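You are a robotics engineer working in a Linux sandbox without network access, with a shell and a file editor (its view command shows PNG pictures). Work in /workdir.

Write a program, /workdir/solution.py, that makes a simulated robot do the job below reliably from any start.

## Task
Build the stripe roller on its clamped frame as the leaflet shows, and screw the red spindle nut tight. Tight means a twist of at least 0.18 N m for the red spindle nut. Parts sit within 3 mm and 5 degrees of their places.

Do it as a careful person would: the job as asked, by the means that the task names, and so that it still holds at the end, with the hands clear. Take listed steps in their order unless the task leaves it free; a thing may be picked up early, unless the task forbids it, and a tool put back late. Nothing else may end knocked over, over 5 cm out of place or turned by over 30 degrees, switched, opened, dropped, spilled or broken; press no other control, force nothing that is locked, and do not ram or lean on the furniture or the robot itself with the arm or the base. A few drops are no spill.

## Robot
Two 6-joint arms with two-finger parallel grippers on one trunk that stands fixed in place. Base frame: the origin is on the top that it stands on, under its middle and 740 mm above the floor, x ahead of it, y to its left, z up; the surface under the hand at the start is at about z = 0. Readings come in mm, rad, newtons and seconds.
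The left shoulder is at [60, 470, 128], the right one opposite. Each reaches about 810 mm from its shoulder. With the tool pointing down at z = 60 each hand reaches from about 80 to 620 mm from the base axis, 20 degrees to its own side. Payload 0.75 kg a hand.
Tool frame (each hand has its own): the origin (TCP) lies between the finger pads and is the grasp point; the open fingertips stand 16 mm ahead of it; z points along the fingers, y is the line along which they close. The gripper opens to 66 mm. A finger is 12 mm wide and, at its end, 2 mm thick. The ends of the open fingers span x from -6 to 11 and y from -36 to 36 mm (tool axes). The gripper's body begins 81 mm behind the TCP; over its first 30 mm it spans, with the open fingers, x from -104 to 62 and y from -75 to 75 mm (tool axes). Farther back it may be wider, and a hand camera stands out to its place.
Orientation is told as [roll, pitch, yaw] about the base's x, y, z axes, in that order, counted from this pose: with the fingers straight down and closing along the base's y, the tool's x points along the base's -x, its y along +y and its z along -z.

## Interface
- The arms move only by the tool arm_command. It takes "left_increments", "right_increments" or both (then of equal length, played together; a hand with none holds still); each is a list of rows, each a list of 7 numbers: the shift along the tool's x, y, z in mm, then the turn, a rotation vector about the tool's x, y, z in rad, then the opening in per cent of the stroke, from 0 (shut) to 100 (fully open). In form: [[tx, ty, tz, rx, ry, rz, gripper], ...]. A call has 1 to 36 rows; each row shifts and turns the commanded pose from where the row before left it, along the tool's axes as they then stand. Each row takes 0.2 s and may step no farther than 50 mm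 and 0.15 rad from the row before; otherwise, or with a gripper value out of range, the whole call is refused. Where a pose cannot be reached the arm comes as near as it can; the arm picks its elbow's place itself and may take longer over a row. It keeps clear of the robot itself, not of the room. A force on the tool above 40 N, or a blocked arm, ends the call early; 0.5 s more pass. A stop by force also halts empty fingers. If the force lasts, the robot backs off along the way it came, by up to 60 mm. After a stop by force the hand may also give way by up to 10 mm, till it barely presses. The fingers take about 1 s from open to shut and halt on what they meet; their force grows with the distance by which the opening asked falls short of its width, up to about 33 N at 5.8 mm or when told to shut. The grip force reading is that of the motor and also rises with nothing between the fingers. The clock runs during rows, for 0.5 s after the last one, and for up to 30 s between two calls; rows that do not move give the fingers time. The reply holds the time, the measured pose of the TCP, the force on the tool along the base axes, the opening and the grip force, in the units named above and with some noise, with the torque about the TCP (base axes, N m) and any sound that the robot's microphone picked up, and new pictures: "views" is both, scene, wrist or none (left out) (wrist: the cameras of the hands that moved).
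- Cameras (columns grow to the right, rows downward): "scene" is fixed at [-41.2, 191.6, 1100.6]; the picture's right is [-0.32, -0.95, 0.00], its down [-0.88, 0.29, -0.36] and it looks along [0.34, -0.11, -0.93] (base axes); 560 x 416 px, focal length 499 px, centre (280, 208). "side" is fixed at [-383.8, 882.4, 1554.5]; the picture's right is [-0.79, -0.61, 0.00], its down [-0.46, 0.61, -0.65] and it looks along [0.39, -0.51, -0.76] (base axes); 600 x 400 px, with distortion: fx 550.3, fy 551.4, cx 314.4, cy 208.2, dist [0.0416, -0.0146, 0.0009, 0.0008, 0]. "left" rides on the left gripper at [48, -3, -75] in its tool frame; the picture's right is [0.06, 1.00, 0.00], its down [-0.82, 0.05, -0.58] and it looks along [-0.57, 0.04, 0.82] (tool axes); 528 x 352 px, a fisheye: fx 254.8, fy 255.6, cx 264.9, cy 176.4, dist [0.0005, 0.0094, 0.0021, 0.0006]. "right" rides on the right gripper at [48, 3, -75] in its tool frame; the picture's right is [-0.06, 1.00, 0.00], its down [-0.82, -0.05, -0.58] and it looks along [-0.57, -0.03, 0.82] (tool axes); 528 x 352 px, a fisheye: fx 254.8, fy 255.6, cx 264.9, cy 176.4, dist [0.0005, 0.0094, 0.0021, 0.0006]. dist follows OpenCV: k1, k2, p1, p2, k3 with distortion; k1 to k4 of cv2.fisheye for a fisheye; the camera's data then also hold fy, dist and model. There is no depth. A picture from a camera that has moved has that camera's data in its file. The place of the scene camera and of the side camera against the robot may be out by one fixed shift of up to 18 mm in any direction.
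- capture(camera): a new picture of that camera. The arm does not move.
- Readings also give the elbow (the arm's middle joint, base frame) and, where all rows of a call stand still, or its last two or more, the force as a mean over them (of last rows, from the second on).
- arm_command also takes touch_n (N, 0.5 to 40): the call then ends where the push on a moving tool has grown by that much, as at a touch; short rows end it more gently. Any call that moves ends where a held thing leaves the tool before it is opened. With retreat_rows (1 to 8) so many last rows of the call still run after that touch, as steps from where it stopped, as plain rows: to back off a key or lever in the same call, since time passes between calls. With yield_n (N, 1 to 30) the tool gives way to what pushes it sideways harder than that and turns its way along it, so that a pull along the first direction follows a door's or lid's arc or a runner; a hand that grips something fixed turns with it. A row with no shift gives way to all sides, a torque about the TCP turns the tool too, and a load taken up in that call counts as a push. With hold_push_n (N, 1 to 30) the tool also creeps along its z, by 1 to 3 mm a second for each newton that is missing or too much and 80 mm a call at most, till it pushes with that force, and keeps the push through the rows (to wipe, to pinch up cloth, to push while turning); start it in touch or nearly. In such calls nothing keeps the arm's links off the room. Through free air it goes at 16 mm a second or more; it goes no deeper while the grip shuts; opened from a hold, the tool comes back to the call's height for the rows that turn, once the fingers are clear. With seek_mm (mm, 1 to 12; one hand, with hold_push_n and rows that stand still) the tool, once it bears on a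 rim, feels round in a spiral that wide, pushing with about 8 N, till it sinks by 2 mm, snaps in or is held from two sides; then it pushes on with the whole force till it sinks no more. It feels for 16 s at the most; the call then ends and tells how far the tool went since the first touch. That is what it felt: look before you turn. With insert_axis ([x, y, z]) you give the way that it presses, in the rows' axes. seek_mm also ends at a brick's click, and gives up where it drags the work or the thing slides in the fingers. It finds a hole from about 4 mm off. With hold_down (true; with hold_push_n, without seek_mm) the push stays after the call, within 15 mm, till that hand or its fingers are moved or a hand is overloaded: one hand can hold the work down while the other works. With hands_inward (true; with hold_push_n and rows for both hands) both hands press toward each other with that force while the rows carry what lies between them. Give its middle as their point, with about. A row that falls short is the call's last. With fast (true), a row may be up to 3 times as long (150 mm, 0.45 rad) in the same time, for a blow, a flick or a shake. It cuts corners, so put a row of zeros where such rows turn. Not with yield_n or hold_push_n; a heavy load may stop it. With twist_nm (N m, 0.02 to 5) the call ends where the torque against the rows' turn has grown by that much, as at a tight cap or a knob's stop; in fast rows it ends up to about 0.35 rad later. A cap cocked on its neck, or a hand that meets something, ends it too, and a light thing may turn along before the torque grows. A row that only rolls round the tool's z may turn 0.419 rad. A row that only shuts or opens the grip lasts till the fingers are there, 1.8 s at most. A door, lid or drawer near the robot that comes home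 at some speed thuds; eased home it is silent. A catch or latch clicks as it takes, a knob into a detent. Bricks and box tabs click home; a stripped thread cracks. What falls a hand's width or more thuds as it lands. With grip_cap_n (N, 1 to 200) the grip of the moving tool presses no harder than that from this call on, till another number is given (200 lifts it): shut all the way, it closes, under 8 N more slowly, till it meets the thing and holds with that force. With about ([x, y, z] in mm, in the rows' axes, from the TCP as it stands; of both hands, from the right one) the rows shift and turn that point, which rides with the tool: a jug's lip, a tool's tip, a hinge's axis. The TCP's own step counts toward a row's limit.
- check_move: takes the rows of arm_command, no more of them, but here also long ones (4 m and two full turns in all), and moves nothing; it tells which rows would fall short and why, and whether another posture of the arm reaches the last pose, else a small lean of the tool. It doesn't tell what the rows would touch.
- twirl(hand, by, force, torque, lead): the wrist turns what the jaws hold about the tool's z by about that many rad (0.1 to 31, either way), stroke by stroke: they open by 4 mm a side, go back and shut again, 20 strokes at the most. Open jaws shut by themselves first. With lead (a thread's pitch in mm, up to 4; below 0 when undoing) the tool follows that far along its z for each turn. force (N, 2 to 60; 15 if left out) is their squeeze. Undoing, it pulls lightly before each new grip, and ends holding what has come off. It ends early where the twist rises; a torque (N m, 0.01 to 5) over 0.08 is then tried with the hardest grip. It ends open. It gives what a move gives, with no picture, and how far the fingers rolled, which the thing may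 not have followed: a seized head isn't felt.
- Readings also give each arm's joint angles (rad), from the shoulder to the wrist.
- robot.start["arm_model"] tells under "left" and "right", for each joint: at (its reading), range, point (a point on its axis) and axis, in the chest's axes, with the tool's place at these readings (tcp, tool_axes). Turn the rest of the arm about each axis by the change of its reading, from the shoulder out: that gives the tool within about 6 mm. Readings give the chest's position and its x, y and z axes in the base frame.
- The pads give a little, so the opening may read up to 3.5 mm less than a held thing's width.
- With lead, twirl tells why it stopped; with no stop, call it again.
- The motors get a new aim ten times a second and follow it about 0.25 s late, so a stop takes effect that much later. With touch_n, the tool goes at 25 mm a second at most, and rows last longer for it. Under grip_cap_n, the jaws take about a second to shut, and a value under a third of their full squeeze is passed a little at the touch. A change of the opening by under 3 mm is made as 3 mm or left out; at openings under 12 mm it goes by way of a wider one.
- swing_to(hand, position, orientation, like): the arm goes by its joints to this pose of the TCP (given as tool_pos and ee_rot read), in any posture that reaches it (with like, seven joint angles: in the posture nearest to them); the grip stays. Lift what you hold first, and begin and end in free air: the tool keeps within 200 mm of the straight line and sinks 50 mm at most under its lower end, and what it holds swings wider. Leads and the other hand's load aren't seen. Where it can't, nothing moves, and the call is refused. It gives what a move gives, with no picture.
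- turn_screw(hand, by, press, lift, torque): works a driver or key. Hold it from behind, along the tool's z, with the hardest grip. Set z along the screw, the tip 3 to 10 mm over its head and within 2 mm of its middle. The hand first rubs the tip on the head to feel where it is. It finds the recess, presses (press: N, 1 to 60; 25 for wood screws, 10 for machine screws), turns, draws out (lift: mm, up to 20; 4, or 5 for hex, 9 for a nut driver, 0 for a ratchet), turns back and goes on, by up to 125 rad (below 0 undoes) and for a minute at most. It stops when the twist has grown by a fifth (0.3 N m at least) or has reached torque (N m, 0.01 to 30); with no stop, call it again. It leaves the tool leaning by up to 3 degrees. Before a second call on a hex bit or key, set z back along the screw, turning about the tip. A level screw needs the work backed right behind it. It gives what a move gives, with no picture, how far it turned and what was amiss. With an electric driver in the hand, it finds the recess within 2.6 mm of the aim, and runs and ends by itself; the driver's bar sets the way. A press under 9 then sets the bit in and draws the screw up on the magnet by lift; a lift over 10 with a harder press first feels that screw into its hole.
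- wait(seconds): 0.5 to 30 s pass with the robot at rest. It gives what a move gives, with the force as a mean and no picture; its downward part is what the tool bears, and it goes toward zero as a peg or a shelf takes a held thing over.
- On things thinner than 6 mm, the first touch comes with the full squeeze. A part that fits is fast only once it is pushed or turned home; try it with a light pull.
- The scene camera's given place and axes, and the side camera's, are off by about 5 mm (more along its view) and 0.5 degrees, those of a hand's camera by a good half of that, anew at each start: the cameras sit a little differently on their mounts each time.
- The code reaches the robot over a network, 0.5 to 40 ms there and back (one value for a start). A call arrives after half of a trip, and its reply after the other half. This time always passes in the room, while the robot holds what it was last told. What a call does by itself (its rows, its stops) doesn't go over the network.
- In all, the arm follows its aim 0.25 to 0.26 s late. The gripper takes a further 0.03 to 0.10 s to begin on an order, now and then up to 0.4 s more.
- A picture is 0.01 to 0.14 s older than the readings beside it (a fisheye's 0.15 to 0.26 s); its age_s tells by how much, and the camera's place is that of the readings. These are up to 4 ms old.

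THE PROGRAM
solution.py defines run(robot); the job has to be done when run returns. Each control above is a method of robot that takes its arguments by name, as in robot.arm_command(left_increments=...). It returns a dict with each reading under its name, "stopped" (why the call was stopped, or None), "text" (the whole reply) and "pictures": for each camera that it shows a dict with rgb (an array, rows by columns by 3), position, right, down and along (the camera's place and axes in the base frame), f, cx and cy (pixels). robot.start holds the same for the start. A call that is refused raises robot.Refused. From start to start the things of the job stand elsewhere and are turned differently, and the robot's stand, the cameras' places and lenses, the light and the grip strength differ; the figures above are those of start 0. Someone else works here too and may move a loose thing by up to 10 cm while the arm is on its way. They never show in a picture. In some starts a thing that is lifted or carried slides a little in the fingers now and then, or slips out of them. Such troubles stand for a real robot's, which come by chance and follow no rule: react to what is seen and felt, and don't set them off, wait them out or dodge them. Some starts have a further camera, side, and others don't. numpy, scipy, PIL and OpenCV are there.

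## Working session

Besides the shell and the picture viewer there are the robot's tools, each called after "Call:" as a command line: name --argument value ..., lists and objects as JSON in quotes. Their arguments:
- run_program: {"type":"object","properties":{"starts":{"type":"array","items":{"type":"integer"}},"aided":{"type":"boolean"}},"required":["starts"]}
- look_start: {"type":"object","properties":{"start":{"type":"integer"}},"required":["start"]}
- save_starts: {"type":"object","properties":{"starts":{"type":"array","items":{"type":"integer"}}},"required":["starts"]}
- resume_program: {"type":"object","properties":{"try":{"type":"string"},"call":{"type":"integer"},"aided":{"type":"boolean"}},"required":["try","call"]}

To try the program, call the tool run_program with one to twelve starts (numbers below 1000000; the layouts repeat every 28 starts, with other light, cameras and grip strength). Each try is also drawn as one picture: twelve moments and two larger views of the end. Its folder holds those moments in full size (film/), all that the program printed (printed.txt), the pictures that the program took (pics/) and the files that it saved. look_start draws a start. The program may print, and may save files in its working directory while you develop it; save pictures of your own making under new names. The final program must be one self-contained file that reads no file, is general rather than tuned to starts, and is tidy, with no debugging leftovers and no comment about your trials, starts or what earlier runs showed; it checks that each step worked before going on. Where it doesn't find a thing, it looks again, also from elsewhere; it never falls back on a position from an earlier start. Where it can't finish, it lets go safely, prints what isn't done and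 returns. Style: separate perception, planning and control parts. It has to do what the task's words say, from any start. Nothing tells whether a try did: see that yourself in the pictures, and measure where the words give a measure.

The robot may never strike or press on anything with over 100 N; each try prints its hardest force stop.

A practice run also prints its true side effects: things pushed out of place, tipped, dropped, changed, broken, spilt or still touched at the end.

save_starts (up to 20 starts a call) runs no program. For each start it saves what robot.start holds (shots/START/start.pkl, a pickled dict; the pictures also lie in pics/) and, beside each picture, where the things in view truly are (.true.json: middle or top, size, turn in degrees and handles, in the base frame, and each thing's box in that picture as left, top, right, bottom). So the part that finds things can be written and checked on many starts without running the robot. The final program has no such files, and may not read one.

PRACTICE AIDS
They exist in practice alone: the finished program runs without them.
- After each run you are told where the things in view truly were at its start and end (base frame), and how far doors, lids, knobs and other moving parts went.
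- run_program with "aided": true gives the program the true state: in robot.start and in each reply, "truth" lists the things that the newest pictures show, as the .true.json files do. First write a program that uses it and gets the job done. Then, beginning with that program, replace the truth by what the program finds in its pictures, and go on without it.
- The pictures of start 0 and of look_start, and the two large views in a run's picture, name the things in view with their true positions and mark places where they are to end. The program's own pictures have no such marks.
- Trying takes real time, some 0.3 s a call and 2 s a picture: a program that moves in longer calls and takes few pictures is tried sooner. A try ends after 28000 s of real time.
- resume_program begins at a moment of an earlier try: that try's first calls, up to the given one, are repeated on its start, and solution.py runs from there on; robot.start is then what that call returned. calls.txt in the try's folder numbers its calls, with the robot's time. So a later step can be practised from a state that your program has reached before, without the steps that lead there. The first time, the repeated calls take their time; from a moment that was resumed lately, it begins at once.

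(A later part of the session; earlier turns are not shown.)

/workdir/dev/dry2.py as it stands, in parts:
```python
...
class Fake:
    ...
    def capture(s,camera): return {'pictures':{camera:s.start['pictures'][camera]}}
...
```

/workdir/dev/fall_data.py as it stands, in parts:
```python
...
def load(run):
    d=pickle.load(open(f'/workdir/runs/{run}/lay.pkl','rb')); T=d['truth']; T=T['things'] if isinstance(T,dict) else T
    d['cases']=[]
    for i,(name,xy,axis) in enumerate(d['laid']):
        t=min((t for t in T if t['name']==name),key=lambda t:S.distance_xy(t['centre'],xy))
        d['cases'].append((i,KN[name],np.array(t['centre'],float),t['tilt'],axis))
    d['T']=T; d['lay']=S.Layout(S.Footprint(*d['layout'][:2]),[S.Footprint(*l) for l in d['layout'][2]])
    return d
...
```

```bash
cd /workdir; python3 - <<'E'
import glob,json,numpy as np
r='runs/026_start144'
caps=[l.split() for l in open(r+'/calls.txt') if 'capture' in l]
F=[f for f in sorted(glob.glob(r+'/pics/*.png')) if not f.split('/')[-1].startswith('000')]
for c,f in zip(caps,F):
    j=json.load(open(f[:-4]+'.json')); print(c[0],c[1],f.split('/')[-1][:-4],np.round(j['position']).astype(int).tolist() if 'scene' not in f else '',end=' | ')
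E
grep -v "arm_command$\|capture$" runs/026_start144/calls.txt | head
```

```text
3 5.4 004_scene  | 5 12.2 007_left [234, 235, 334] | 7 16.0 009_left [337, 160, 329] | 9 19.6 012_left [167, 106, 299] | 11 23.1 014_left [143, 120, 275] | 13 27.2 017_left [274, 128, 228] | 16 35.1 021_right [310, -456, 365] | 18 39.9 024_right [288, -256, 354] | 20 45.8 027_right [364, -231, 353] | 22 50.1 029_right [294, -176, 360] | 24 55.5 032_right [196, -190, 318] | 26 60.1 034_right [159, -61, 336] | 28 77.3 037_right [213, -136, 314] | 30 78.9 039_right [283, -181, 314] | 32 80.3 041_right [240, -170, 314] | 34 88.5 044_right [240, -161, 136] | 41 98.2 052_right [188, -157, 134] | 50 120.3 064_right [15, -50, 127] | 60 136.8 076_right [203, -237, 324] | 62 138.6 078_right [176, -196, 325] | 64 140.6 081_right [247, -241, 325] | 66 144.1 083_scene  | 69 157.1 087_right [152, -80, 131] | 76 167.8 095_right [248, -158, 325] | 87 184.9 107_right [202, -236, 327] | 88 185.0 108_scene  | 90 191.2 110_right [300, -48, 137] | 97 202.5 118_right [246, -157, 327] | 108 219.1 131_right [200, -236, 327] | 109 219.2 132_scene  | 113 232.9 137_left [149, 195, 136] | 120 243.8 145_left [160, 72, 135] | 129 269.0 155_right [152, -17, 134] | 136 280.4 163_right [244, -155, 325] | 147 297.1 175_right [200, -234, 326] | 148 297.1 176_scene  | 150 301.7 178_right [134, -217, 134] | 157 312.6 185_right [245, -158, 326] | 168 329.4 197_right [198, -235, 326] | 169 329.4 198_scene  | 172 335.5 201_right [367, -210, 137] | 179 346.2 208_right [244, -154, 323] | 190 363.2 220_right [201, -234, 325] | 191 363.2 221_scene  | 194 372.5 224_left [359, 123, 137] | 201 383.1 232_left [213, 26, 133] | 209 401.8 240_right [222, -30, 132] | 216 412.9 248_right [246, -156, 323] | 226 428.6 259_right [200, -233, 324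] | 227 428.6 260_scene  | 230 436.8 263_right [99, -324, 138] | 237 447.1 270_right [117, -238, 137] | 244 456.6 278_right [116, -256, 131] | 251 468.0 285_right [246, -156, 326] | 261 482.9 296_right [199, -232, 325] | 262 482.9 297_scene  | 264 488.6 299_right [319, -251, 134] | 271 501.3 306_right [243, -153, 323] | 281 515.8 317_right [199, -231, 326] | 282 515.8 318_scene  | 285 525.5 321_right [214, -414, 138] | 292 535.8 328_right [316, -415, 137] | 300 547.2 337_right [270, -399, 130] | 307 559.4 344_right [244, -155, 324] | 316 571.8 353_right [200, -232, 325] | 317 571.8 354_scene  | 320 581.1 357_right [39, 38, 139] | 327 591.7 364_right [100, 10, 132] | 334 601.9 371_right [112, -17, 129] | 341 613.0 379_right [246, -155, 323] | 349 624.0 387_right [201, -233, 324] | 350 624.0 388_scene  | 415 753.9 456_right [208, -238, 326] | 
```

View /workdir/runs/026_start144/film.png

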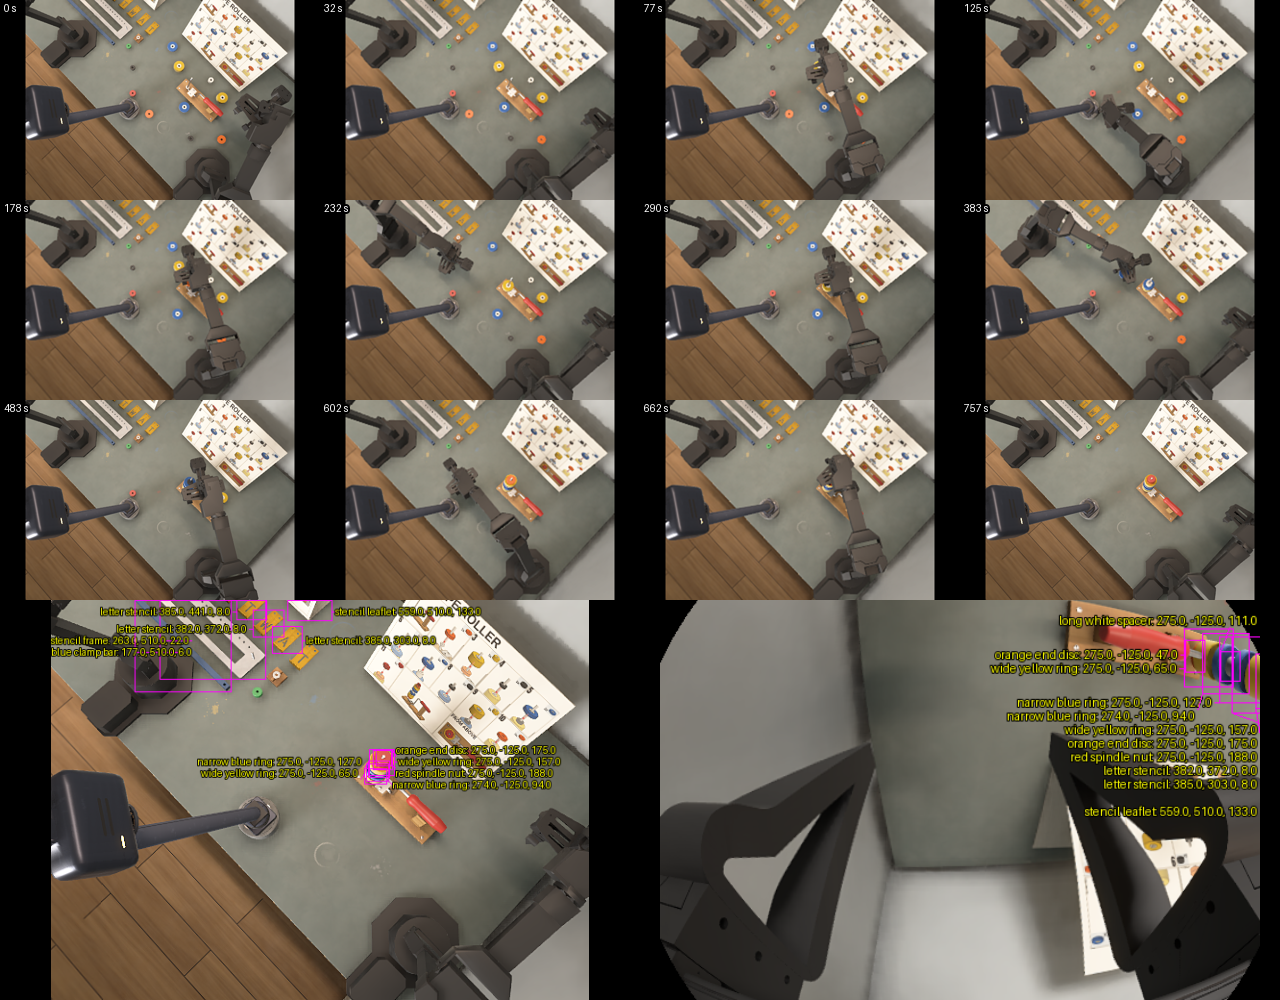

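```bash
cd /workdir; sed -n 50,60p runs/026_start144/calls.txt | tr '\n' ';'; python3 - <<'E'
import cv2,numpy as np
r='runs/026_start144/pics/'
a=[cv2.imread(r+n+'.png') for n in ('004_scene','083_scene')]
b=cv2.imread(r+'087_right.png'); b=cv2.resize(b,(int(528*a[0].shape[0]/352),a[0].shape[0]))
cv2.imwrite('tmp/m.png',np.hstack(a+[b]))
E
```

```text
50 120.3 s capture;51 122.1 s arm_command;52 123.7 s arm_command;53 125.0 s arm_command;54 126.3 s arm_command;55 127.8 s arm_command;56 132.3 s arm_command;57 133.3 s arm_command;58 135.0 s arm_command;59 136.8 s arm_command;60 136.8 s capture;
```

View /workdir/tmp/m.png

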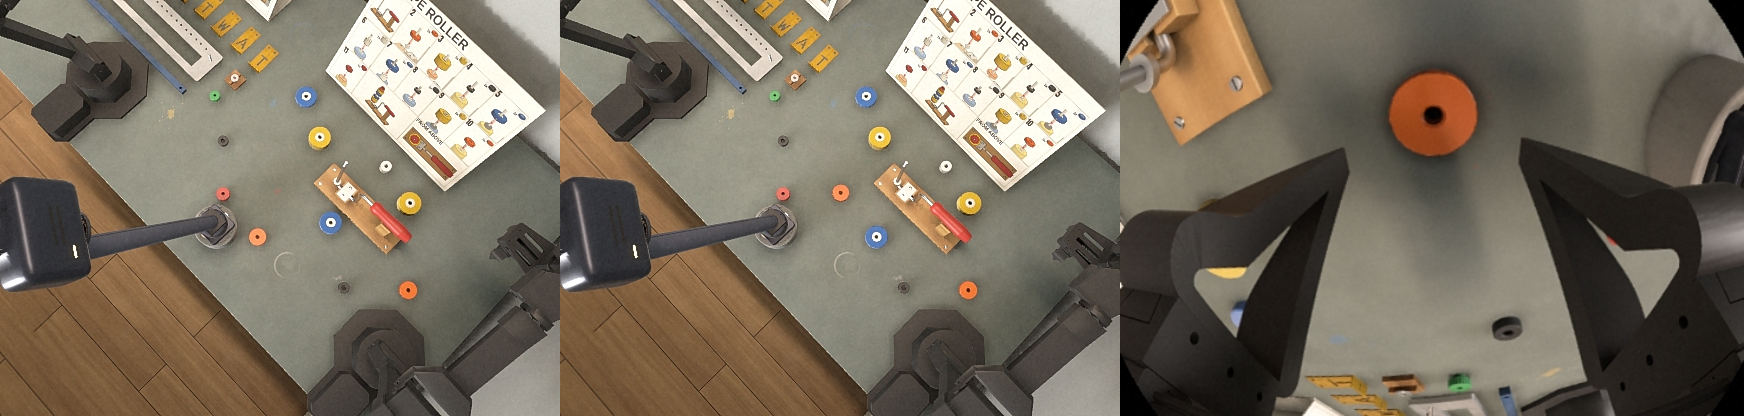

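```bash
cd /workdir; cat > solution.py <<'E'
def run(robot):
    r = robot.capture(camera="right")
    T = r["truth"]; T = T["things"] if isinstance(T, dict) else T
    print(robot.start["right_tool_pos"], robot.start["right_opening"], robot.start["right_finger_force"], [(t["centre"], t["tilt"]) for t in T if "orange" in t["name"]])
E
```

```text
(no output)
```

Call:
resume_program --try "runs/026_start144" --call 55 --aided true

```text
start 144: the program ran to its end; ended at 128 s after 1 calls; force stops 0; side effects: sr disc0 is still touched; picture: runs/027_start144/film.png
truly, at the start (base frame, mm): orange end disc middle [53.0, -83.0, 5.0], turned -177.0 degrees; wide yellow ring middle [328.0, -17.0, 13.0], turned -84.0 degrees; short black spacer middle [112.0, -309.0, 5.0], turned -41.0 degrees; narrow blue ring middle [384.0, 83.0, 7.0], turned 20.0 degrees; long white spacer middle [391.0, -179.0, 10.0], turned 151.0 degrees; narrow blue ring middle [200.0, -181.0, 7.0], turned -178.0 degrees; short black spacer middle [158.0, 147.0, 5.0], turned 90.0 degrees; wide yellow ring middle [363.0, -281.0, 13.0], turned 96.0 degrees; orange end disc middle [214.0, -417.0, 5.0], turned 176.0 degrees; red spindle nut middle [66.0, 48.0, 8.0], turned 1.0 degrees; stencil frame middle [263.0, 510.0, 22.0], turned -90.0 degrees; blank stencil middle [382.0, 510.0, 8.0], turned -89.0 degrees; letter stencil middle [385.0, 441.0, 8.0], turned -88.0 degrees; blue clamp bar middle [177.0, 510.0, 6.0], turned -90.0 degrees; letter stencil middle [382.0, 372.0, 8.0], turned -92.0 degrees; stencil leaflet middle [559.0, 510.0, 133.0], turned -90.0 degrees
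truly, at the end (base frame, mm): orange end disc middle [53.0, -85.0, 44.0], turned -177.0 degrees; wide yellow ring middle [328.0, -17.0, 13.0], turned -84.0 degrees; short black spacer middle [112.0, -309.0, 5.0], turned -41.0 degrees; narrow blue ring middle [384.0, 83.0, 7.0], turned 20.0 degrees; long white spacer middle [391.0, -179.0, 10.0], turned 151.0 degrees; narrow blue ring middle [151.0, -181.0, 7.0], turned -169.0 degrees; short black spacer middle [158.0, 147.0, 5.0], turned 90.0 degrees; wide yellow ring middle [363.0, -281.0, 13.0], turned 96.0 degrees; orange end disc middle [214.0, -417.0, 5.0], turned 176.0 degrees; red spindle nut middle [66.0, 48.0, 8.0], turned 1.0 degrees; stencil frame middle [263.0, 510.0, 22.0], turned -90.0 degrees; letter stencil middle [385.0, 441.0, 8.0], turned -88.0 degrees; blank stencil middle [382.0, 510.0, 8.0], turned -89.0 degrees; blue clamp bar middle [177.0, 510.0, 6.0], turned -90.0 degrees; letter stencil middle [382.0, 372.0, 8.0], turned -92.0 degrees; letter stencil middle [385.0, 579.0, 8.0], turned -92.0 degrees
[55.0, -77.7, 52.4] 37.9 33.4 [([53.0, -85.0, 44.0], 0), ([214.0, -417.0, 5.0], 0)]
```

```bash
cd /workdir; cp tmp/sol_024.py solution.py; md5sum solution.py; ls runs/027_start144/pics | tail -4
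```

```text
667c031b36c6ddf8adf09b5c861f8db7  solution.py
072_right.json
072_right.png
```

Call:
run_program --starts '[146,148,149,150,44,45,90417,233011,418832,605207,777313,951046]'

```text
start 146: the program ran to its end; ended at 678 s after 363 calls; force stops 0; side effects: none; picture: runs/028_start146/film.png
truly, at the start (base frame, mm): orange end disc middle [186.0, -158.0, 5.0], turned 110.0 degrees; wide yellow ring middle [440.0, -198.0, 13.0], turned 174.0 degrees; short black spacer middle [166.0, -243.0, 5.0], turned 84.0 degrees; narrow blue ring middle [389.0, 110.0, 7.0], turned -121.0 degrees; long white spacer middle [244.0, -207.0, 10.0], turned -26.0 degrees; narrow blue ring middle [138.0, -54.0, 7.0], turned -22.0 degrees; short black spacer middle [481.0, 108.0, 5.0], turned -175.0 degrees; wide yellow ring middle [425.0, -298.0, 13.0], turned 85.0 degrees; orange end disc middle [274.0, -410.0, 5.0], turned 156.0 degrees; red spindle nut middle [375.0, 11.0, 8.0], turned -134.0 degrees; stencil frame middle [313.0, 460.0, 22.0], turned -90.0 degrees; blue clamp bar middle [227.0, 460.0, 6.0], turned -90.0 degrees; blank stencil middle [432.0, 460.0, 8.0], turned -89.0 degrees; letter stencil middle [435.0, 529.0, 8.0], turned -92.0 degrees; letter stencil middle [435.0, 391.0, 8.0], turned -88.0 degrees; letter stencil middle [432.0, 598.0, 8.0], turned -88.0 degrees
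truly, at the end (base frame, mm): orange end disc middle [325.0, -175.0, 47.0], turned 93.0 degrees; wide yellow ring middle [325.0, -175.0, 157.0], turned -84.0 degrees; short black spacer middle [325.0, -175.0, 83.0], turned 63.0 degrees; narrow blue ring middle [325.0, -175.0, 127.0], turned -163.0 degrees; long white spacer middle [325.0, -174.0, 111.0], turned -52.0 degrees; narrow blue ring middle [325.0, -175.0, 94.0], turned -53.0 degrees; short black spacer middle [325.0, -175.0, 139.0], turned 139.0 degrees; wide yellow ring middle [325.0, -175.0, 65.0], turned 100.0 degrees; orange end disc middle [325.0, -175.0, 175.0], turned -102.0 degrees; red spindle nut middle [325.0, -175.0, 188.0], turned 90.0 degrees; stencil frame middle [313.0, 460.0, 22.0], turned -90.0 degrees; blue clamp bar middle [227.0, 460.0, 6.0], turned -90.0 degrees; blank stencil middle [432.0, 460.0, 8.0], turned -89.0 degrees; letter stencil middle [435.0, 529.0, 8.0], turned -92.0 degrees; letter stencil middle [435.0, 391.0, 8.0], turned -88.0 degrees; letter stencil middle [432.0, 598.0, 8.0], turned -88.0 degrees
The roller is built, and its nut is tightened to 0.38 N m.

start 148: the program ran to its end; ended at 588 s after 317 calls; force stops 0; side effects: none; picture: runs/028_start148/film.png
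truly, at the start (base frame, mm): orange end disc middle [332.0, -49.0, 5.0], turned -43.0 degrees; wide yellow ring middle [135.0, -164.0, 13.0], turned -83.0 degrees; short black spacer middle [399.0, -142.0, 5.0], turned -142.0 degrees; narrow blue ring middle [435.0, -262.0, 7.0], turned -149.0 degrees; long white spacer middle [227.0, -82.0, 10.0], turned 14.0 degrees; narrow blue ring middle [296.0, -473.0, 7.0], turned 143.0 degrees; short black spacer middle [261.0, -164.0, 5.0], turned 95.0 degrees; wide yellow ring middle [184.0, 28.0, 13.0], turned -166.0 degrees; orange end disc middle [182.0, -269.0, 5.0], turned -156.0 degrees; red spindle nut middle [102.0, -61.0, 8.0], turned 68.0 degrees; stencil frame middle [313.0, 460.0, 22.0], turned -90.0 degrees; blue clamp bar middle [227.0, 460.0, 6.0], turned -90.0 degrees; blank stencil middle [432.0, 460.0, 8.0], turned -89.0 degrees; letter stencil middle [435.0, 529.0, 8.0], turned -92.0 degrees; letter stencil middle [435.0, 391.0, 8.0], turned -88.0 degrees; letter stencil middle [432.0, 598.0, 8.0], turned -88.0 degrees
truly, at the end (base frame, mm): orange end disc middle [325.0, -175.0, 175.0], turned -55.0 degrees; wide yellow ring middle [325.0, -175.0, 65.0], turned -111.0 degrees; short black spacer middle [325.0, -175.0, 83.0], turned -141.0 degrees; narrow blue ring middle [325.0, -175.0, 94.0], turned -161.0 degrees; long white spacer middle [325.0, -175.0, 111.0], turned -2.0 degrees; narrow blue ring middle [325.0, -175.0, 127.0], turned -121.0 degrees; short black spacer middle [325.0, -175.0, 139.0], turned 28.0 degrees; wide yellow ring middle [325.0, -175.0, 157.0], turned 166.0 degrees; orange end disc middle [325.0, -175.0, 47.0], turned -167.0 degrees; red spindle nut middle [325.0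, -175.0, 188.0], turned -51.0 degrees; stencil frame middle [313.0, 460.0, 22.0], turned -90.0 degrees; blue clamp bar middle [227.0, 460.0, 6.0], turned -90.0 degrees; letter stencil middle [435.0, 391.0, 8.0], turned -88.0 degrees; letter stencil middle [432.0, 322.0, 8.0], turned -92.0 degrees; stencil leaflet middle [609.0, 460.0, 133.0], turned -90.0 degrees; letter stencil middle [435.0, 253.0, 8.0], turned -89.0 degrees
The roller is built, and its nut is tightened to 0.42 N m.

start 149: the program ran to its end; ended at 584 s after 322 calls; force stops 0; side effects: none; picture: runs/028_start149/film.png
truly, at the start (base frame, mm): orange end disc middle [234.0, 8.0, 5.0], turned -1.0 degrees; wide yellow ring middle [112.0, -67.0, 13.0], turned 74.0 degrees; short black spacer middle [341.0, -409.0, 5.0], turned -13.0 degrees; narrow blue ring middle [481.0, 128.0, 7.0], turned 55.0 degrees; long white spacer middle [176.0, 56.0, 10.0], turned 115.0 degrees; narrow blue ring middle [160.0, -274.0, 7.0], turned 149.0 degrees; short black spacer middle [407.0, -60.0, 5.0], turned 169.0 degrees; wide yellow ring middle [431.0, -224.0, 13.0], turned 59.0 degrees; orange end disc middle [193.0, -126.0, 5.0], turned 153.0 degrees; red spindle nut middle [277.0, -393.0, 8.0], turned 40.0 degrees; letter stencil middle [435.0, 441.0, 8.0], turned -88.0 degrees; stencil leaflet middle [609.0, 510.0, 133.0], turned -90.0 degrees; blank stencil middle [432.0, 510.0, 8.0], turned -89.0 degrees; stencil frame middle [313.0, 510.0, 22.0], turned -90.0 degrees; letter stencil middle [432.0, 372.0, 8.0], turned -92.0 degrees; letter stencil middle [435.0, 579.0, 8.0], turned -92.0 degrees
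truly, at the end (base frame, mm): orange end disc middle [325.0, -125.0, 175.0], turned -19.0 degrees; wide yellow ring middle [325.0, -125.0, 65.0], turned 41.0 degrees; short black spacer middle [325.0, -125.0, 139.0], turned 89.0 degrees; narrow blue ring middle [325.0, -125.0, 127.0], turned -26.0 degrees; long white spacer middle [325.0, -124.0, 111.0], turned 104.0 degrees; narrow blue ring middle [326.0, -125.0, 94.0], turned 127.0 degrees; short black spacer middle [326.0, -125.0, 83.0], turned 172.0 degrees; wide yellow ring middle [325.0, -125.0, 157.0], turned 78.0 degrees; orange end disc middle [325.0, -125.0, 47.0], turned 131.0 degrees; red spindle nut middle [325.0, -125.0, 188.0], turned 29.0 degrees; stencil frame middle [313.0, 510.0, 22.0], turned -90.0 degrees; blue clamp bar middle [227.0, 510.0, 6.0], turned -90.0 degrees; blank stencil middle [432.0, 510.0, 8.0], turned -89.0 degrees; letter stencil middle [435.0, 441.0, 8.0], turned -88.0 degrees; letter stencil middle [432.0, 372.0, 8.0], turned -92.0 degrees; letter stencil middle [435.0, 579.0, 8.0], turned -92.0 degrees
The roller is built, and its nut is tightened to 0.39 N m.

start 150: the program ran to its end; ended at 626 s after 344 calls; force stops 0; side effects: none; picture: runs/028_start150/film.png
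truly, at the start (base frame, mm): orange end disc middle [109.0, -318.0, 5.0], turned 134.0 degrees; wide yellow ring middle [315.0, 23.0, 13.0], turned 4.0 degrees; short black spacer middle [215.0, -269.0, 5.0], turned -23.0 degrees; narrow blue ring middle [381.0, -93.0, 7.0], turned 9.0 degrees; long white spacer middle [320.0, 107.0, 10.0], turned 59.0 degrees; narrow blue ring middle [332.0, -431.0, 7.0], turned 62.0 degrees; short black spacer middle [143.0, -214.0, 5.0], turned 91.0 degrees; wide yellow ring middle [254.0, -58.0, 13.0], turned -94.0 degrees; orange end disc middle [421.0, -190.0, 5.0], turned 168.0 degrees; red spindle nut middle [188.0, -18.0, 8.0], turned 165.0 degrees; stencil leaflet middle [609.0, 460.0, 133.0], turned -90.0 degrees; blank stencil middle [432.0, 460.0, 8.0], turned -89.0 degrees; stencil frame middle [313.0, 460.0, 22.0], turned -90.0 degrees; letter stencil middle [435.0, 529.0, 8.0], turned -92.0 degrees; letter stencil middle [435.0, 391.0, 8.0], turned -88.0 degrees; letter stencil middle [432.0, 598.0, 8.0], turned -88.0 degrees
truly, at the end (base frame, mm): orange end disc middle [326.0, -175.0, 175.0], turned 123.0 degrees; wide yellow ring middle [325.0, -175.0, 157.0], turned -10.0 degrees; short black spacer middle [325.0, -175.0, 139.0], turned -96.0 degrees; narrow blue ring middle [325.0, -175.0, 94.0], turned 32.0 degrees; long white spacer middle [325.0, -175.0, 111.0], turned 2.0 degrees; narrow blue ring middle [325.0, -175.0, 127.0], turned 151.0 degrees; short black spacer middle [325.0, -175.0, 83.0], turned 62.0 degrees; wide yellow ring middle [325.0, -175.0, 65.0], turned -123.0 degrees; orange end disc middle [325.0, -175.0, 47.0], turned -179.0 degrees; red spindle nut middle [325.0, -175.0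, 188.0], turned -31.0 degrees; stencil frame middle [313.0, 460.0, 22.0], turned -90.0 degrees; letter stencil middle [435.0, 391.0, 8.0], turned -88.0 degrees; letter stencil middle [432.0, 322.0, 8.0], turned -92.0 degrees; stencil leaflet middle [609.0, 460.0, 133.0], turned -90.0 degrees; letter stencil middle [435.0, 253.0, 8.0], turned -89.0 degrees; steel washer middle [340.0, 192.0, 17.0], turned 90.0 degrees
The roller is built, and its nut is tightened to 0.31 N m.

start 44: the program ran to its end; ended at 716 s after 383 calls; force stops 0; side effects: none; picture: runs/028_start44/film.png
truly, at the start (base frame, mm): orange end disc middle [285.0, 108.0, 5.0], turned 158.0 degrees; wide yellow ring middle [287.0, 18.0, 13.0], turned 74.0 degrees; short black spacer middle [375.0, -52.0, 5.0], turned 9.0 degrees; narrow blue ring middle [92.0, -44.0, 7.0], turned -97.0 degrees; long white spacer middle [349.0, -171.0, 10.0], turned 168.0 degrees; narrow blue ring middle [148.0, 132.0, 7.0], turned -77.0 degrees; short black spacer middle [428.0, -16.0, 5.0], turned -104.0 degrees; wide yellow ring middle [399.0, -254.0, 13.0], turned -150.0 degrees; orange end disc middle [81.0, -319.0, 5.0], turned 177.0 degrees; red spindle nut middle [409.0, -158.0, 8.0], turned -153.0 degrees; stencil frame middle [263.0, 510.0, 22.0], turned -90.0 degrees; letter stencil middle [385.0, 441.0, 8.0], turned -88.0 degrees; blank stencil middle [382.0, 510.0, 8.0], turned -89.0 degrees; blue clamp bar middle [177.0, 510.0, 6.0], turned -90.0 degrees; letter stencil middle [382.0, 372.0, 8.0], turned -92.0 degrees; letter stencil middle [385.0, 579.0, 8.0], turned -92.0 degrees
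truly, at the end (base frame, mm): orange end disc middle [275.0, -125.0, 47.0], turned 128.0 degrees; wide yellow ring middle [275.0, -125.0, 65.0], turned 68.0 degrees; short black spacer middle [275.0, -125.0, 83.0], turned 12.0 degrees; narrow blue ring middle [275.0, -125.0, 94.0], turned -34.0 degrees; long white spacer middle [275.0, -125.0, 111.0], turned 154.0 degrees; narrow blue ring middle [275.0, -125.0, 127.0], turned -98.0 degrees; short black spacer middle [275.0, -125.0, 139.0], turned -173.0 degrees; wide yellow ring middle [275.0, -125.0, 157.0], turned -155.0 degrees; orange end disc middle [275.0, -125.0, 175.0], turned 155.0 degrees; red spindle nut middle [275.0, -125.0, 188.0], turned -28.0 degrees; stencil frame middle [263.0, 510.0, 22.0], turned -90.0 degrees; letter stencil middle [385.0, 441.0, 8.0], turned -88.0 degrees; blank stencil middle [382.0, 510.0, 8.0], turned -89.0 degrees; blue clamp bar middle [177.0, 510.0, 6.0], turned -90.0 degrees; letter stencil middle [382.0, 372.0, 8.0], turned -92.0 degrees; letter stencil middle [385.0, 579.0, 8.0], turned -92.0 degrees
The roller is built, and its nut is tightened to 0.32 N m.

start 45: the program ran to its end; ended at 661 s after 360 calls; force stops 0; side effects: none; picture: runs/028_start45/film.png
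truly, at the start (base frame, mm): orange end disc middle [378.0, 143.0, 5.0], turned -22.0 degrees; wide yellow ring middle [277.0, 20.0, 13.0], turned 150.0 degrees; short black spacer middle [364.0, -429.0, 5.0], turned -113.0 degrees; narrow blue ring middle [151.0, -143.0, 7.0], turned 107.0 degrees; long white spacer middle [395.0, -35.0, 10.0], turned -144.0 degrees; narrow blue ring middle [408.0, 72.0, 7.0], turned -82.0 degrees; short black spacer middle [312.0, 119.0, 5.0], turned -71.0 degrees; wide yellow ring middle [184.0, -27.0, 13.0], turned 62.0 degrees; orange end disc middle [412.0, -125.0, 5.0], turned -114.0 degrees; red spindle nut middle [208.0, 94.0, 8.0], turned 54.0 degrees; steel washer middle [340.0, 242.0, 17.0], turned 90.0 degrees; green thumb nut middle [273.0, 244.0, 8.0], turned 90.0 degrees; washer rest middle [340.0, 242.0, 8.0], turned -90.0 degrees; letter stencil middle [432.0, 234.0, 8.0], turned -88.0 degrees; stripe roller leaflet middle [585.0, -75.0, 133.0], turned -83.0 degrees; letter stencil middle [435.0, 303.0, 8.0], turned -89.0 degrees
truly, at the end (base frame, mm): orange end disc middle [325.0, -125.0, 175.0], turned -102.0 degrees; wide yellow ring middle [325.0, -125.0, 65.0], turned 134.0 degrees; short black spacer middle [325.0, -125.0, 83.0], turned -51.0 degrees; narrow blue ring middle [325.0, -124.0, 94.0], turned 87.0 degrees; long white spacer middle [325.0, -125.0, 111.0], turned -142.0 degrees; narrow blue ring middle [325.0, -125.0, 127.0], turned -111.0 degrees; short black spacer middle [325.0, -124.0, 139.0], turned -53.0 degrees; wide yellow ring middle [325.0, -125.0, 157.0], turned 41.0 degrees; orange end disc middle [325.0, -125.0, 47.0], turned 161.0 degrees; red spindle nut middle [325.0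, -125.0, 188.0], turned -25.0 degrees; stencil frame middle [313.0, 510.0, 22.0], turned -90.0 degrees; blue clamp bar middle [227.0, 510.0, 6.0], turned -90.0 degrees; blank stencil middle [432.0, 510.0, 8.0], turned -89.0 degrees; letter stencil middle [435.0, 441.0, 8.0], turned -88.0 degrees; letter stencil middle [432.0, 372.0, 8.0], turned -92.0 degrees; letter stencil middle [435.0, 303.0, 8.0], turned -89.0 degrees
The roller is built, and its nut is tightened to 0.35 N m.

start 90417: the program ran to its end; ended at 661 s after 349 calls; force stops 0; side effects: none; picture: runs/028_start90417/film.png
truly, at the start (base frame, mm): orange end disc middle [153.0, 68.0, 5.0], turned 51.0 degrees; wide yellow ring middle [433.0, -311.0, 13.0], turned -93.0 degrees; short black spacer middle [235.0, -166.0, 5.0], turned 135.0 degrees; narrow blue ring middle [357.0, 56.0, 7.0], turned -21.0 degrees; long white spacer middle [469.0, 40.0, 10.0], turned 80.0 degrees; narrow blue ring middle [455.0, -227.0, 7.0], turned 142.0 degrees; short black spacer middle [106.0, -113.0, 5.0], turned -53.0 degrees; wide yellow ring middle [412.0, -54.0, 13.0], turned 98.0 degrees; orange end disc middle [105.0, -194.0, 5.0], turned -134.0 degrees; red spindle nut middle [379.0, -174.0, 8.0], turned -74.0 degrees; stencil frame middle [313.0, 460.0, 22.0], turned -90.0 degrees; blue clamp bar middle [227.0, 460.0, 6.0], turned -90.0 degrees; blank stencil middle [432.0, 460.0, 8.0], turned -89.0 degrees; letter stencil middle [435.0, 529.0, 8.0], turned -92.0 degrees; letter stencil middle [435.0, 391.0, 8.0], turned -88.0 degrees; letter stencil middle [432.0, 598.0, 8.0], turned -88.0 degrees
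truly, at the end (base frame, mm): orange end disc middle [325.0, -175.0, 47.0], turned 30.0 degrees; wide yellow ring middle [325.0, -175.0, 157.0], turned -87.0 degrees; short black spacer middle [325.0, -175.0, 139.0], turned 43.0 degrees; narrow blue ring middle [325.0, -175.0, 127.0], turned -54.0 degrees; long white spacer middle [325.0, -175.0, 111.0], turned 31.0 degrees; narrow blue ring middle [325.0, -175.0, 94.0], turned 100.0 degrees; short black spacer middle [325.0, -176.0, 83.0], turned -88.0 degrees; wide yellow ring middle [325.0, -175.0, 65.0], turned 99.0 degrees; orange end disc middle [325.0, -175.0, 175.0], turned -168.0 degrees; red spindle nut middle [325.0, -175.0, 188.0], turned 95.0 degrees; stencil frame middle [313.0, 460.0, 22.0], turned -90.0 degrees; blue clamp bar middle [227.0, 460.0, 6.0], turned -90.0 degrees; blank stencil middle [432.0, 460.0, 8.0], turned -89.0 degrees; letter stencil middle [435.0, 529.0, 8.0], turned -92.0 degrees; letter stencil middle [435.0, 391.0, 8.0], turned -88.0 degrees; letter stencil middle [432.0, 598.0, 8.0], turned -88.0 degrees
The roller is built, and its nut is tightened to 0.46 N m.

start 233011: the program ran to its end; ended at 603 s after 336 calls; force stops 0; side effects: none; picture: runs/028_start233011/film.png
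truly, at the start (base frame, mm): orange end disc middle [165.0, -283.0, 5.0], turned -33.0 degrees; wide yellow ring middle [357.0, -260.0, 13.0], turned -45.0 degrees; short black spacer middle [360.0, -429.0, 5.0], turned -155.0 degrees; narrow blue ring middle [275.0, -465.0, 7.0], turned -18.0 degrees; long white spacer middle [168.0, 92.0, 10.0], turned -14.0 degrees; narrow blue ring middle [132.0, -62.0, 7.0], turned 109.0 degrees; short black spacer middle [267.0, 10.0, 5.0], turned -67.0 degrees; wide yellow ring middle [340.0, -15.0, 13.0], turned 137.0 degrees; orange end disc middle [182.0, -190.0, 5.0], turned 24.0 degrees; red spindle nut middle [83.0, -333.0, 8.0], turned 112.0 degrees; stencil frame middle [263.0, 460.0, 22.0], turned -90.0 degrees; blank stencil middle [382.0, 460.0, 8.0], turned -89.0 degrees; letter stencil middle [385.0, 529.0, 8.0], turned -92.0 degrees; letter stencil middle [385.0, 391.0, 8.0], turned -88.0 degrees; blue clamp bar middle [177.0, 460.0, 6.0], turned -90.0 degrees; stencil leaflet middle [559.0, 460.0, 133.0], turned -90.0 degrees
truly, at the end (base frame, mm): orange end disc middle [275.0, -174.0, 47.0], turned -118.0 degrees; wide yellow ring middle [275.0, -175.0, 157.0], turned -36.0 degrees; narrow blue ring middle [275.0, -175.0, 127.0], turned 88.0 degrees; long white spacer middle [275.0, -175.0, 111.0], turned -40.0 degrees; narrow blue ring middle [276.0, -175.0, 94.0], turned 88.0 degrees; short black spacer middle [275.0, -175.0, 83.0], turned -81.0 degrees; wide yellow ring middle [275.0, -174.0, 65.0], turned 130.0 degrees; orange end disc middle [275.0, -175.0, 175.0], turned -79.0 degrees; red spindle nut middle [275.0, -175.0, 188.0], turned -70.0 degrees; stencil frame middle [263.0, 460.0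, 22.0], turned -90.0 degrees; blank stencil middle [382.0, 460.0, 8.0], turned -89.0 degrees; letter stencil middle [385.0, 529.0, 8.0], turned -92.0 degrees; letter stencil middle [385.0, 391.0, 8.0], turned -88.0 degrees; blue clamp bar middle [177.0, 460.0, 6.0], turned -90.0 degrees; stencil leaflet middle [559.0, 460.0, 133.0], turned -90.0 degrees; letter stencil middle [382.0, 598.0, 8.0], turned -88.0 degrees
Trying again: the short black spacer is not where it was
The roller is built, and its nut is tightened to 0.33 N m.

start 418832: the program ran to its end; ended at 597 s after 322 calls; force stops 0; side effects: none; picture: runs/028_start418832/film.png
truly, at the start (base frame, mm): orange end disc middle [332.0, -49.0, 5.0], turned -43.0 degrees; wide yellow ring middle [135.0, -164.0, 13.0], turned -83.0 degrees; short black spacer middle [399.0, -142.0, 5.0], turned -142.0 degrees; narrow blue ring middle [435.0, -262.0, 7.0], turned -149.0 degrees; long white spacer middle [227.0, -82.0, 10.0], turned 14.0 degrees; narrow blue ring middle [296.0, -473.0, 7.0], turned 143.0 degrees; short black spacer middle [261.0, -164.0, 5.0], turned 95.0 degrees; wide yellow ring middle [184.0, 28.0, 13.0], turned -166.0 degrees; orange end disc middle [182.0, -269.0, 5.0], turned -156.0 degrees; red spindle nut middle [102.0, -61.0, 8.0], turned 68.0 degrees; stencil leaflet middle [609.0, 460.0, 133.0], turned -90.0 degrees; blank stencil middle [432.0, 460.0, 8.0], turned -89.0 degrees; stencil frame middle [313.0, 460.0, 22.0], turned -90.0 degrees; letter stencil middle [435.0, 529.0, 8.0], turned -92.0 degrees; letter stencil middle [435.0, 391.0, 8.0], turned -88.0 degrees; letter stencil middle [432.0, 598.0, 8.0], turned -88.0 degrees
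truly, at the end (base frame, mm): orange end disc middle [325.0, -175.0, 47.0], turned -59.0 degrees; wide yellow ring middle [325.0, -175.0, 157.0], turned -111.0 degrees; short black spacer middle [325.0, -174.0, 83.0], turned -139.0 degrees; narrow blue ring middle [325.0, -175.0, 94.0], turned -162.0 degrees; long white spacer middle [325.0, -175.0, 111.0], turned -2.0 degrees; narrow blue ring middle [325.0, -175.0, 127.0], turned -12.0 degrees; short black spacer middle [325.0, -175.0, 139.0], turned 66.0 degrees; wide yellow ring middle [325.0, -175.0, 65.0], turned 168.0 degrees; orange end disc middle [325.0, -175.0, 175.0], turned -166.0 degrees; red spindle nut middle [325.0, -175.0, 188.0], turned -64.0 degrees; stencil frame middle [313.0, 460.0, 22.0], turned -90.0 degrees; blue clamp bar middle [227.0, 460.0, 6.0], turned -90.0 degrees; blank stencil middle [432.0, 460.0, 8.0], turned -89.0 degrees; letter stencil middle [435.0, 529.0, 8.0], turned -92.0 degrees; letter stencil middle [435.0, 391.0, 8.0], turned -88.0 degrees; letter stencil middle [432.0, 598.0, 8.0], turned -88.0 degrees
Trying again: the place for the short black spacer is no longer free
The roller is built, and its nut is tightened to 0.36 N m.

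start 605207: the program ran to its end; ended at 597 s after 326 calls; force stops 0; side effects: none; picture: runs/028_start605207/film.png
truly, at the start (base frame, mm): orange end disc middle [161.0, 21.0, 5.0], turned 164.0 degrees; wide yellow ring middle [327.0, -70.0, 13.0], turned -156.0 degrees; short black spacer middle [450.0, -242.0, 5.0], turned -16.0 degrees; narrow blue ring middle [230.0, -208.0, 7.0], turned -28.0 degrees; long white spacer middle [422.0, -308.0, 10.0], turned -99.0 degrees; narrow blue ring middle [118.0, -128.0, 7.0], turned -158.0 degrees; short black spacer middle [398.0, 130.0, 5.0], turned 132.0 degrees; wide yellow ring middle [443.0, -53.0, 13.0], turned -129.0 degrees; orange end disc middle [199.0, -312.0, 5.0], turned -50.0 degrees; red spindle nut middle [351.0, 24.0, 8.0], turned 162.0 degrees; stencil frame middle [313.0, 460.0, 22.0], turned -90.0 degrees; blue clamp bar middle [227.0, 460.0, 6.0], turned -90.0 degrees; blank stencil middle [432.0, 460.0, 8.0], turned -89.0 degrees; letter stencil middle [435.0, 529.0, 8.0], turned -92.0 degrees; letter stencil middle [435.0, 391.0, 8.0], turned -88.0 degrees; letter stencil middle [432.0, 598.0, 8.0], turned -88.0 degrees
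truly, at the end (base frame, mm): orange end disc middle [325.0, -175.0, 175.0], turned 134.0 degrees; wide yellow ring middle [325.0, -175.0, 65.0], turned -164.0 degrees; short black spacer middle [325.0, -175.0, 83.0], turned -26.0 degrees; narrow blue ring middle [325.0, -175.0, 127.0], turned -121.0 degrees; long white spacer middle [325.0, -174.0, 111.0], turned -76.0 degrees; narrow blue ring middle [325.0, -174.0, 94.0], turned 170.0 degrees; short black spacer middle [325.0, -175.0, 139.0], turned 95.0 degrees; wide yellow ring middle [325.0, -175.0, 157.0], turned -127.0 degrees; orange end disc middle [325.0, -175.0, 47.0], turned -64.0 degrees; red spindle nut middle [325.0, -175.0, 188.0], turned -17.0 degrees; stencil frame middle [313.0, 460.0, 22.0], turned -90.0 degrees; blue clamp bar middle [227.0, 460.0, 6.0], turned -90.0 degrees; blank stencil middle [432.0, 460.0, 8.0], turned -89.0 degrees; letter stencil middle [435.0, 529.0, 8.0], turned -92.0 degrees; letter stencil middle [435.0, 391.0, 8.0], turned -88.0 degrees; letter stencil middle [432.0, 598.0, 8.0], turned -88.0 degrees
Trying again: the narrow blue ring is not where it was
The roller is built, and its nut is tightened to 0.33 N m.

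start 777313: the program ran to its end; ended at 693 s after 366 calls; force stops 0; side effects: none; picture: runs/028_start777313/film.png
truly, at the start (base frame, mm): orange end disc middle [153.0, 68.0, 5.0], turned 51.0 degrees; wide yellow ring middle [434.0, -311.0, 13.0], turned -92.0 degrees; short black spacer middle [235.0, -166.0, 5.0], turned 135.0 degrees; narrow blue ring middle [357.0, 56.0, 7.0], turned -21.0 degrees; long white spacer middle [469.0, 41.0, 10.0], turned 80.0 degrees; narrow blue ring middle [455.0, -227.0, 7.0], turned 142.0 degrees; short black spacer middle [106.0, -113.0, 5.0], turned -53.0 degrees; wide yellow ring middle [412.0, -54.0, 13.0], turned 98.0 degrees; orange end disc middle [106.0, -194.0, 5.0], turned -134.0 degrees; red spindle nut middle [379.0, -174.0, 8.0], turned -74.0 degrees; stencil frame middle [313.0, 460.0, 22.0], turned -90.0 degrees; blue clamp bar middle [227.0, 460.0, 6.0], turned -90.0 degrees; blank stencil middle [432.0, 460.0, 8.0], turned -89.0 degrees; letter stencil middle [435.0, 529.0, 8.0], turned -92.0 degrees; letter stencil middle [435.0, 391.0, 8.0], turned -88.0 degrees; letter stencil middle [432.0, 598.0, 8.0], turned -88.0 degrees
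truly, at the end (base frame, mm): orange end disc middle [325.0, -175.0, 47.0], turned 19.0 degrees; wide yellow ring middle [326.0, -175.0, 157.0], turned -88.0 degrees; short black spacer middle [325.0, -175.0, 83.0], turned 33.0 degrees; narrow blue ring middle [325.0, -175.0, 127.0], turned -55.0 degrees; long white spacer middle [325.0, -175.0, 111.0], turned 29.0 degrees; narrow blue ring middle [325.0, -175.0, 94.0], turned 48.0 degrees; short black spacer middle [325.0, -175.0, 139.0], turned -87.0 degrees; wide yellow ring middle [325.0, -175.0, 65.0], turned 104.0 degrees; orange end disc middle [325.0, -175.0, 175.0], turned -167.0 degrees; red spindle nut middle [325.0, -175.0, 188.0], turned 123.0 degrees; stencil frame middle [313.0, 460.0, 22.0], turned -90.0 degrees; blue clamp bar middle [227.0, 460.0, 6.0], turned -90.0 degrees; blank stencil middle [432.0, 460.0, 8.0], turned -89.0 degrees; letter stencil middle [435.0, 529.0, 8.0], turned -92.0 degrees; letter stencil middle [435.0, 391.0, 8.0], turned -88.0 degrees; letter stencil middle [432.0, 598.0, 8.0], turned -88.0 degrees
Trying again: the short black spacer is not where it was
The roller is built, and its nut is tightened to 0.41 N m.

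start 951046: the program ran to its end; ended at 607 s after 338 calls; force stops 0; side effects: none; picture: runs/028_start951046/film.png
truly, at the start (base frame, mm): orange end disc middle [311.0, -39.0, 5.0], turned -169.0 degrees; wide yellow ring middle [428.0, -67.0, 13.0], turned -41.0 degrees; short black spacer middle [435.0, -159.0, 5.0], turned 26.0 degrees; narrow blue ring middle [91.0, -328.0, 7.0], turned 38.0 degrees; long white spacer middle [436.0, 52.0, 10.0], turned -84.0 degrees; narrow blue ring middle [147.0, -232.0, 7.0], turned 75.0 degrees; short black spacer middle [134.0, -132.0, 5.0], turned -157.0 degrees; wide yellow ring middle [425.0, -321.0, 13.0], turned 137.0 degrees; orange end disc middle [327.0, -500.0, 5.0], turned 10.0 degrees; red spindle nut middle [226.0, -509.0, 8.0], turned 157.0 degrees; stencil frame middle [313.0, 410.0, 22.0], turned -90.0 degrees; blue clamp bar middle [227.0, 410.0, 6.0], turned -90.0 degrees; letter stencil middle [435.0, 479.0, 8.0], turned -92.0 degrees; blank stencil middle [432.0, 410.0, 8.0], turned -89.0 degrees; letter stencil middle [432.0, 548.0, 8.0], turned -88.0 degrees; stripe roller leaflet middle [598.0, -324.0, 133.0], turned -85.0 degrees
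truly, at the end (base frame, mm): orange end disc middle [325.0, -225.0, 47.0], turned 171.0 degrees; wide yellow ring middle [325.0, -225.0, 65.0], turned -45.0 degrees; short black spacer middle [325.0, -225.0, 139.0], turned -81.0 degrees; narrow blue ring middle [325.0, -224.0, 127.0], turned 2.0 degrees; long white spacer middle [325.0, -225.0, 111.0], turned -122.0 degrees; narrow blue ring middle [325.0, -226.0, 94.0], turned 50.0 degrees; short black spacer middle [325.0, -225.0, 83.0], turned 173.0 degrees; wide yellow ring middle [325.0, -225.0, 157.0], turned 128.0 degrees; orange end disc middle [325.0, -225.0, 175.0], turned 110.0 degrees; red spindle nut middle [325.0, -225.0, 188.0], turned 87.0 degrees; stencil frame middle [313.0, 410.0, 22.0], turned -90.0 degrees; blue clamp bar middle [227.0, 410.0, 6.0], turned -90.0 degrees; letter stencil middle [435.0, 479.0, 8.0], turned -92.0 degrees; blank stencil middle [432.0, 410.0, 8.0], turned -89.0 degrees; letter stencil middle [432.0, 548.0, 8.0], turned -88.0 degrees; letter stencil middle [435.0, 341.0, 8.0], turned -88.0 degrees
The roller is built, and its nut is tightened to 0.34 N m.
```

```bash
cd /workdir; python3 - <<'E'
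import glob,json,cv2,numpy as np
r='runs/028_start233011'
F=sorted(glob.glob(r+'/pics/*.png'))
S=[i for i,f in enumerate(F) if 'scene' in f]
seat=[F[i-1] for i in S if 'right' in F[i-1]][-10:]
print([f.split('/')[-1] for f in seat])
ims=[cv2.imread(f) for f in (seat[5],seat[6],F[-1])]
cv2.imwrite('tmp/m.png',np.hstack(ims))
E
md5sum solution.py tmp/sol_024.py runs/028_start233011/solution.py; grep -n "open(\|pickle\|print(" solution.py; grep -n "#" solution.py | grep -v -- "-----" | cut -c1-150
```

```text
['066_right.png', '091_right.png', '116_right.png', '140_right.png', '165_right.png', '187_right.png', '215_right.png', '236_right.png', '257_right.png', '292_right.png']
667c031b36c6ddf8adf09b5c861f8db7  solution.py
667c031b36c6ddf8adf09b5c861f8db7  tmp/sol_024.py
667c031b36c6ddf8adf09b5c861f8db7  runs/028_start233011/solution.py
395:            best = (float(scores[cell]), Footprint(grid[cell], yaw))
424:    return fit_outline(view, lambda v: view.pixels(Footprint(v[:2], v[2]).pose().to_world(edges)),
445:    return max((Footprint(np.array([x, y]), yaw + turn) for turn in (0.0, np.pi)), key=redness)
470:    return Footprint(leaflet.pose().to_world([0.0, shift, 0.0])[:2], leaflet.yaw)
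1557:                print("Trying again:", reason)
1912:                print("While clearing up:", trouble)
1925:        print(f"The roller is built, and its nut is tightened to {job.nut_twist:.2f} N m.")
1927:        print(f"Stopped because {trouble}. Not done: {job.still_to_do()}.")
42:# The leaflet's order, from the collar up.
45:# The frame, along its board from the board's middle, and above the table.
57:# A leaflet stands like a tent.
62:# The part of the table where things are looked for: x from, x to, y from, y to.
66:# The robot.
75:# Geometry
191:# Perception
270:# ---- Fitting outlines to edges
362:# ---- The frame, the leaflets and the wall
521:# ---- Parts on the table
602:# ---- The hand's own fingertips
604:# The open finger's silhouette in the tool's axes: near flank, two corners, far flank.
627:# ---- The spindle
656:# ---- Parts in the hand and on the spindle
700:# The model: the arms' kinematics, their calibration from the pictures, and what stands where
972:# Planning
980:# Balls (x, y, z, radius) that cover the hand, in the tool's axes; a finger's y is from its pad.
1274:# Control
1281:# A joint rests behind its command by its friction, and the shoulder sinks under the arm's weight.
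1314:    # Readings
1354:    # Rows
1421:    # Moves
1503:# The job
1506:# Places to look from: radius, bearing, height, roll and tilt.
1571:    # Looking
1645:    # Parts on the table
1734:    # Parts on the spindle
1829:    # The nut
```

View /workdir/tmp/m.png

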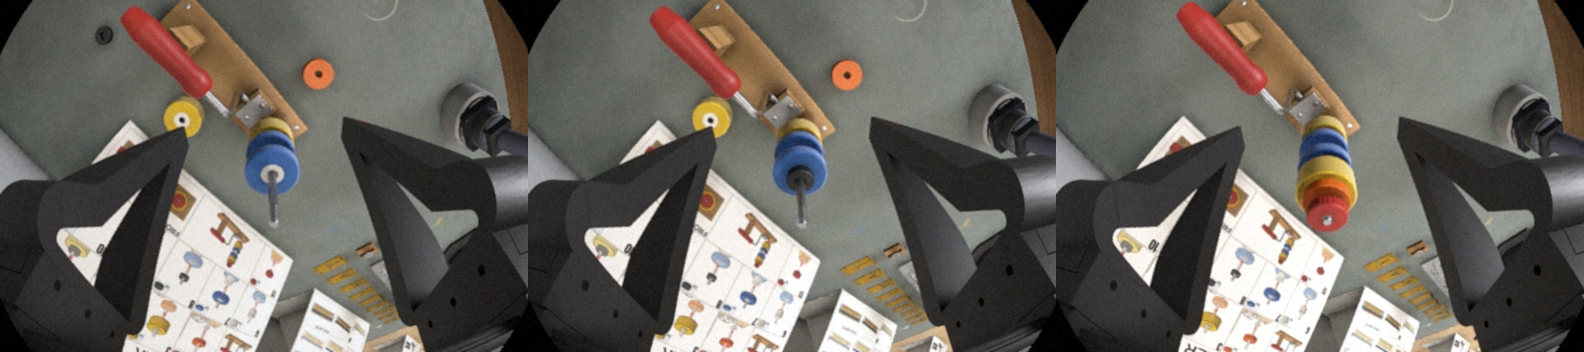

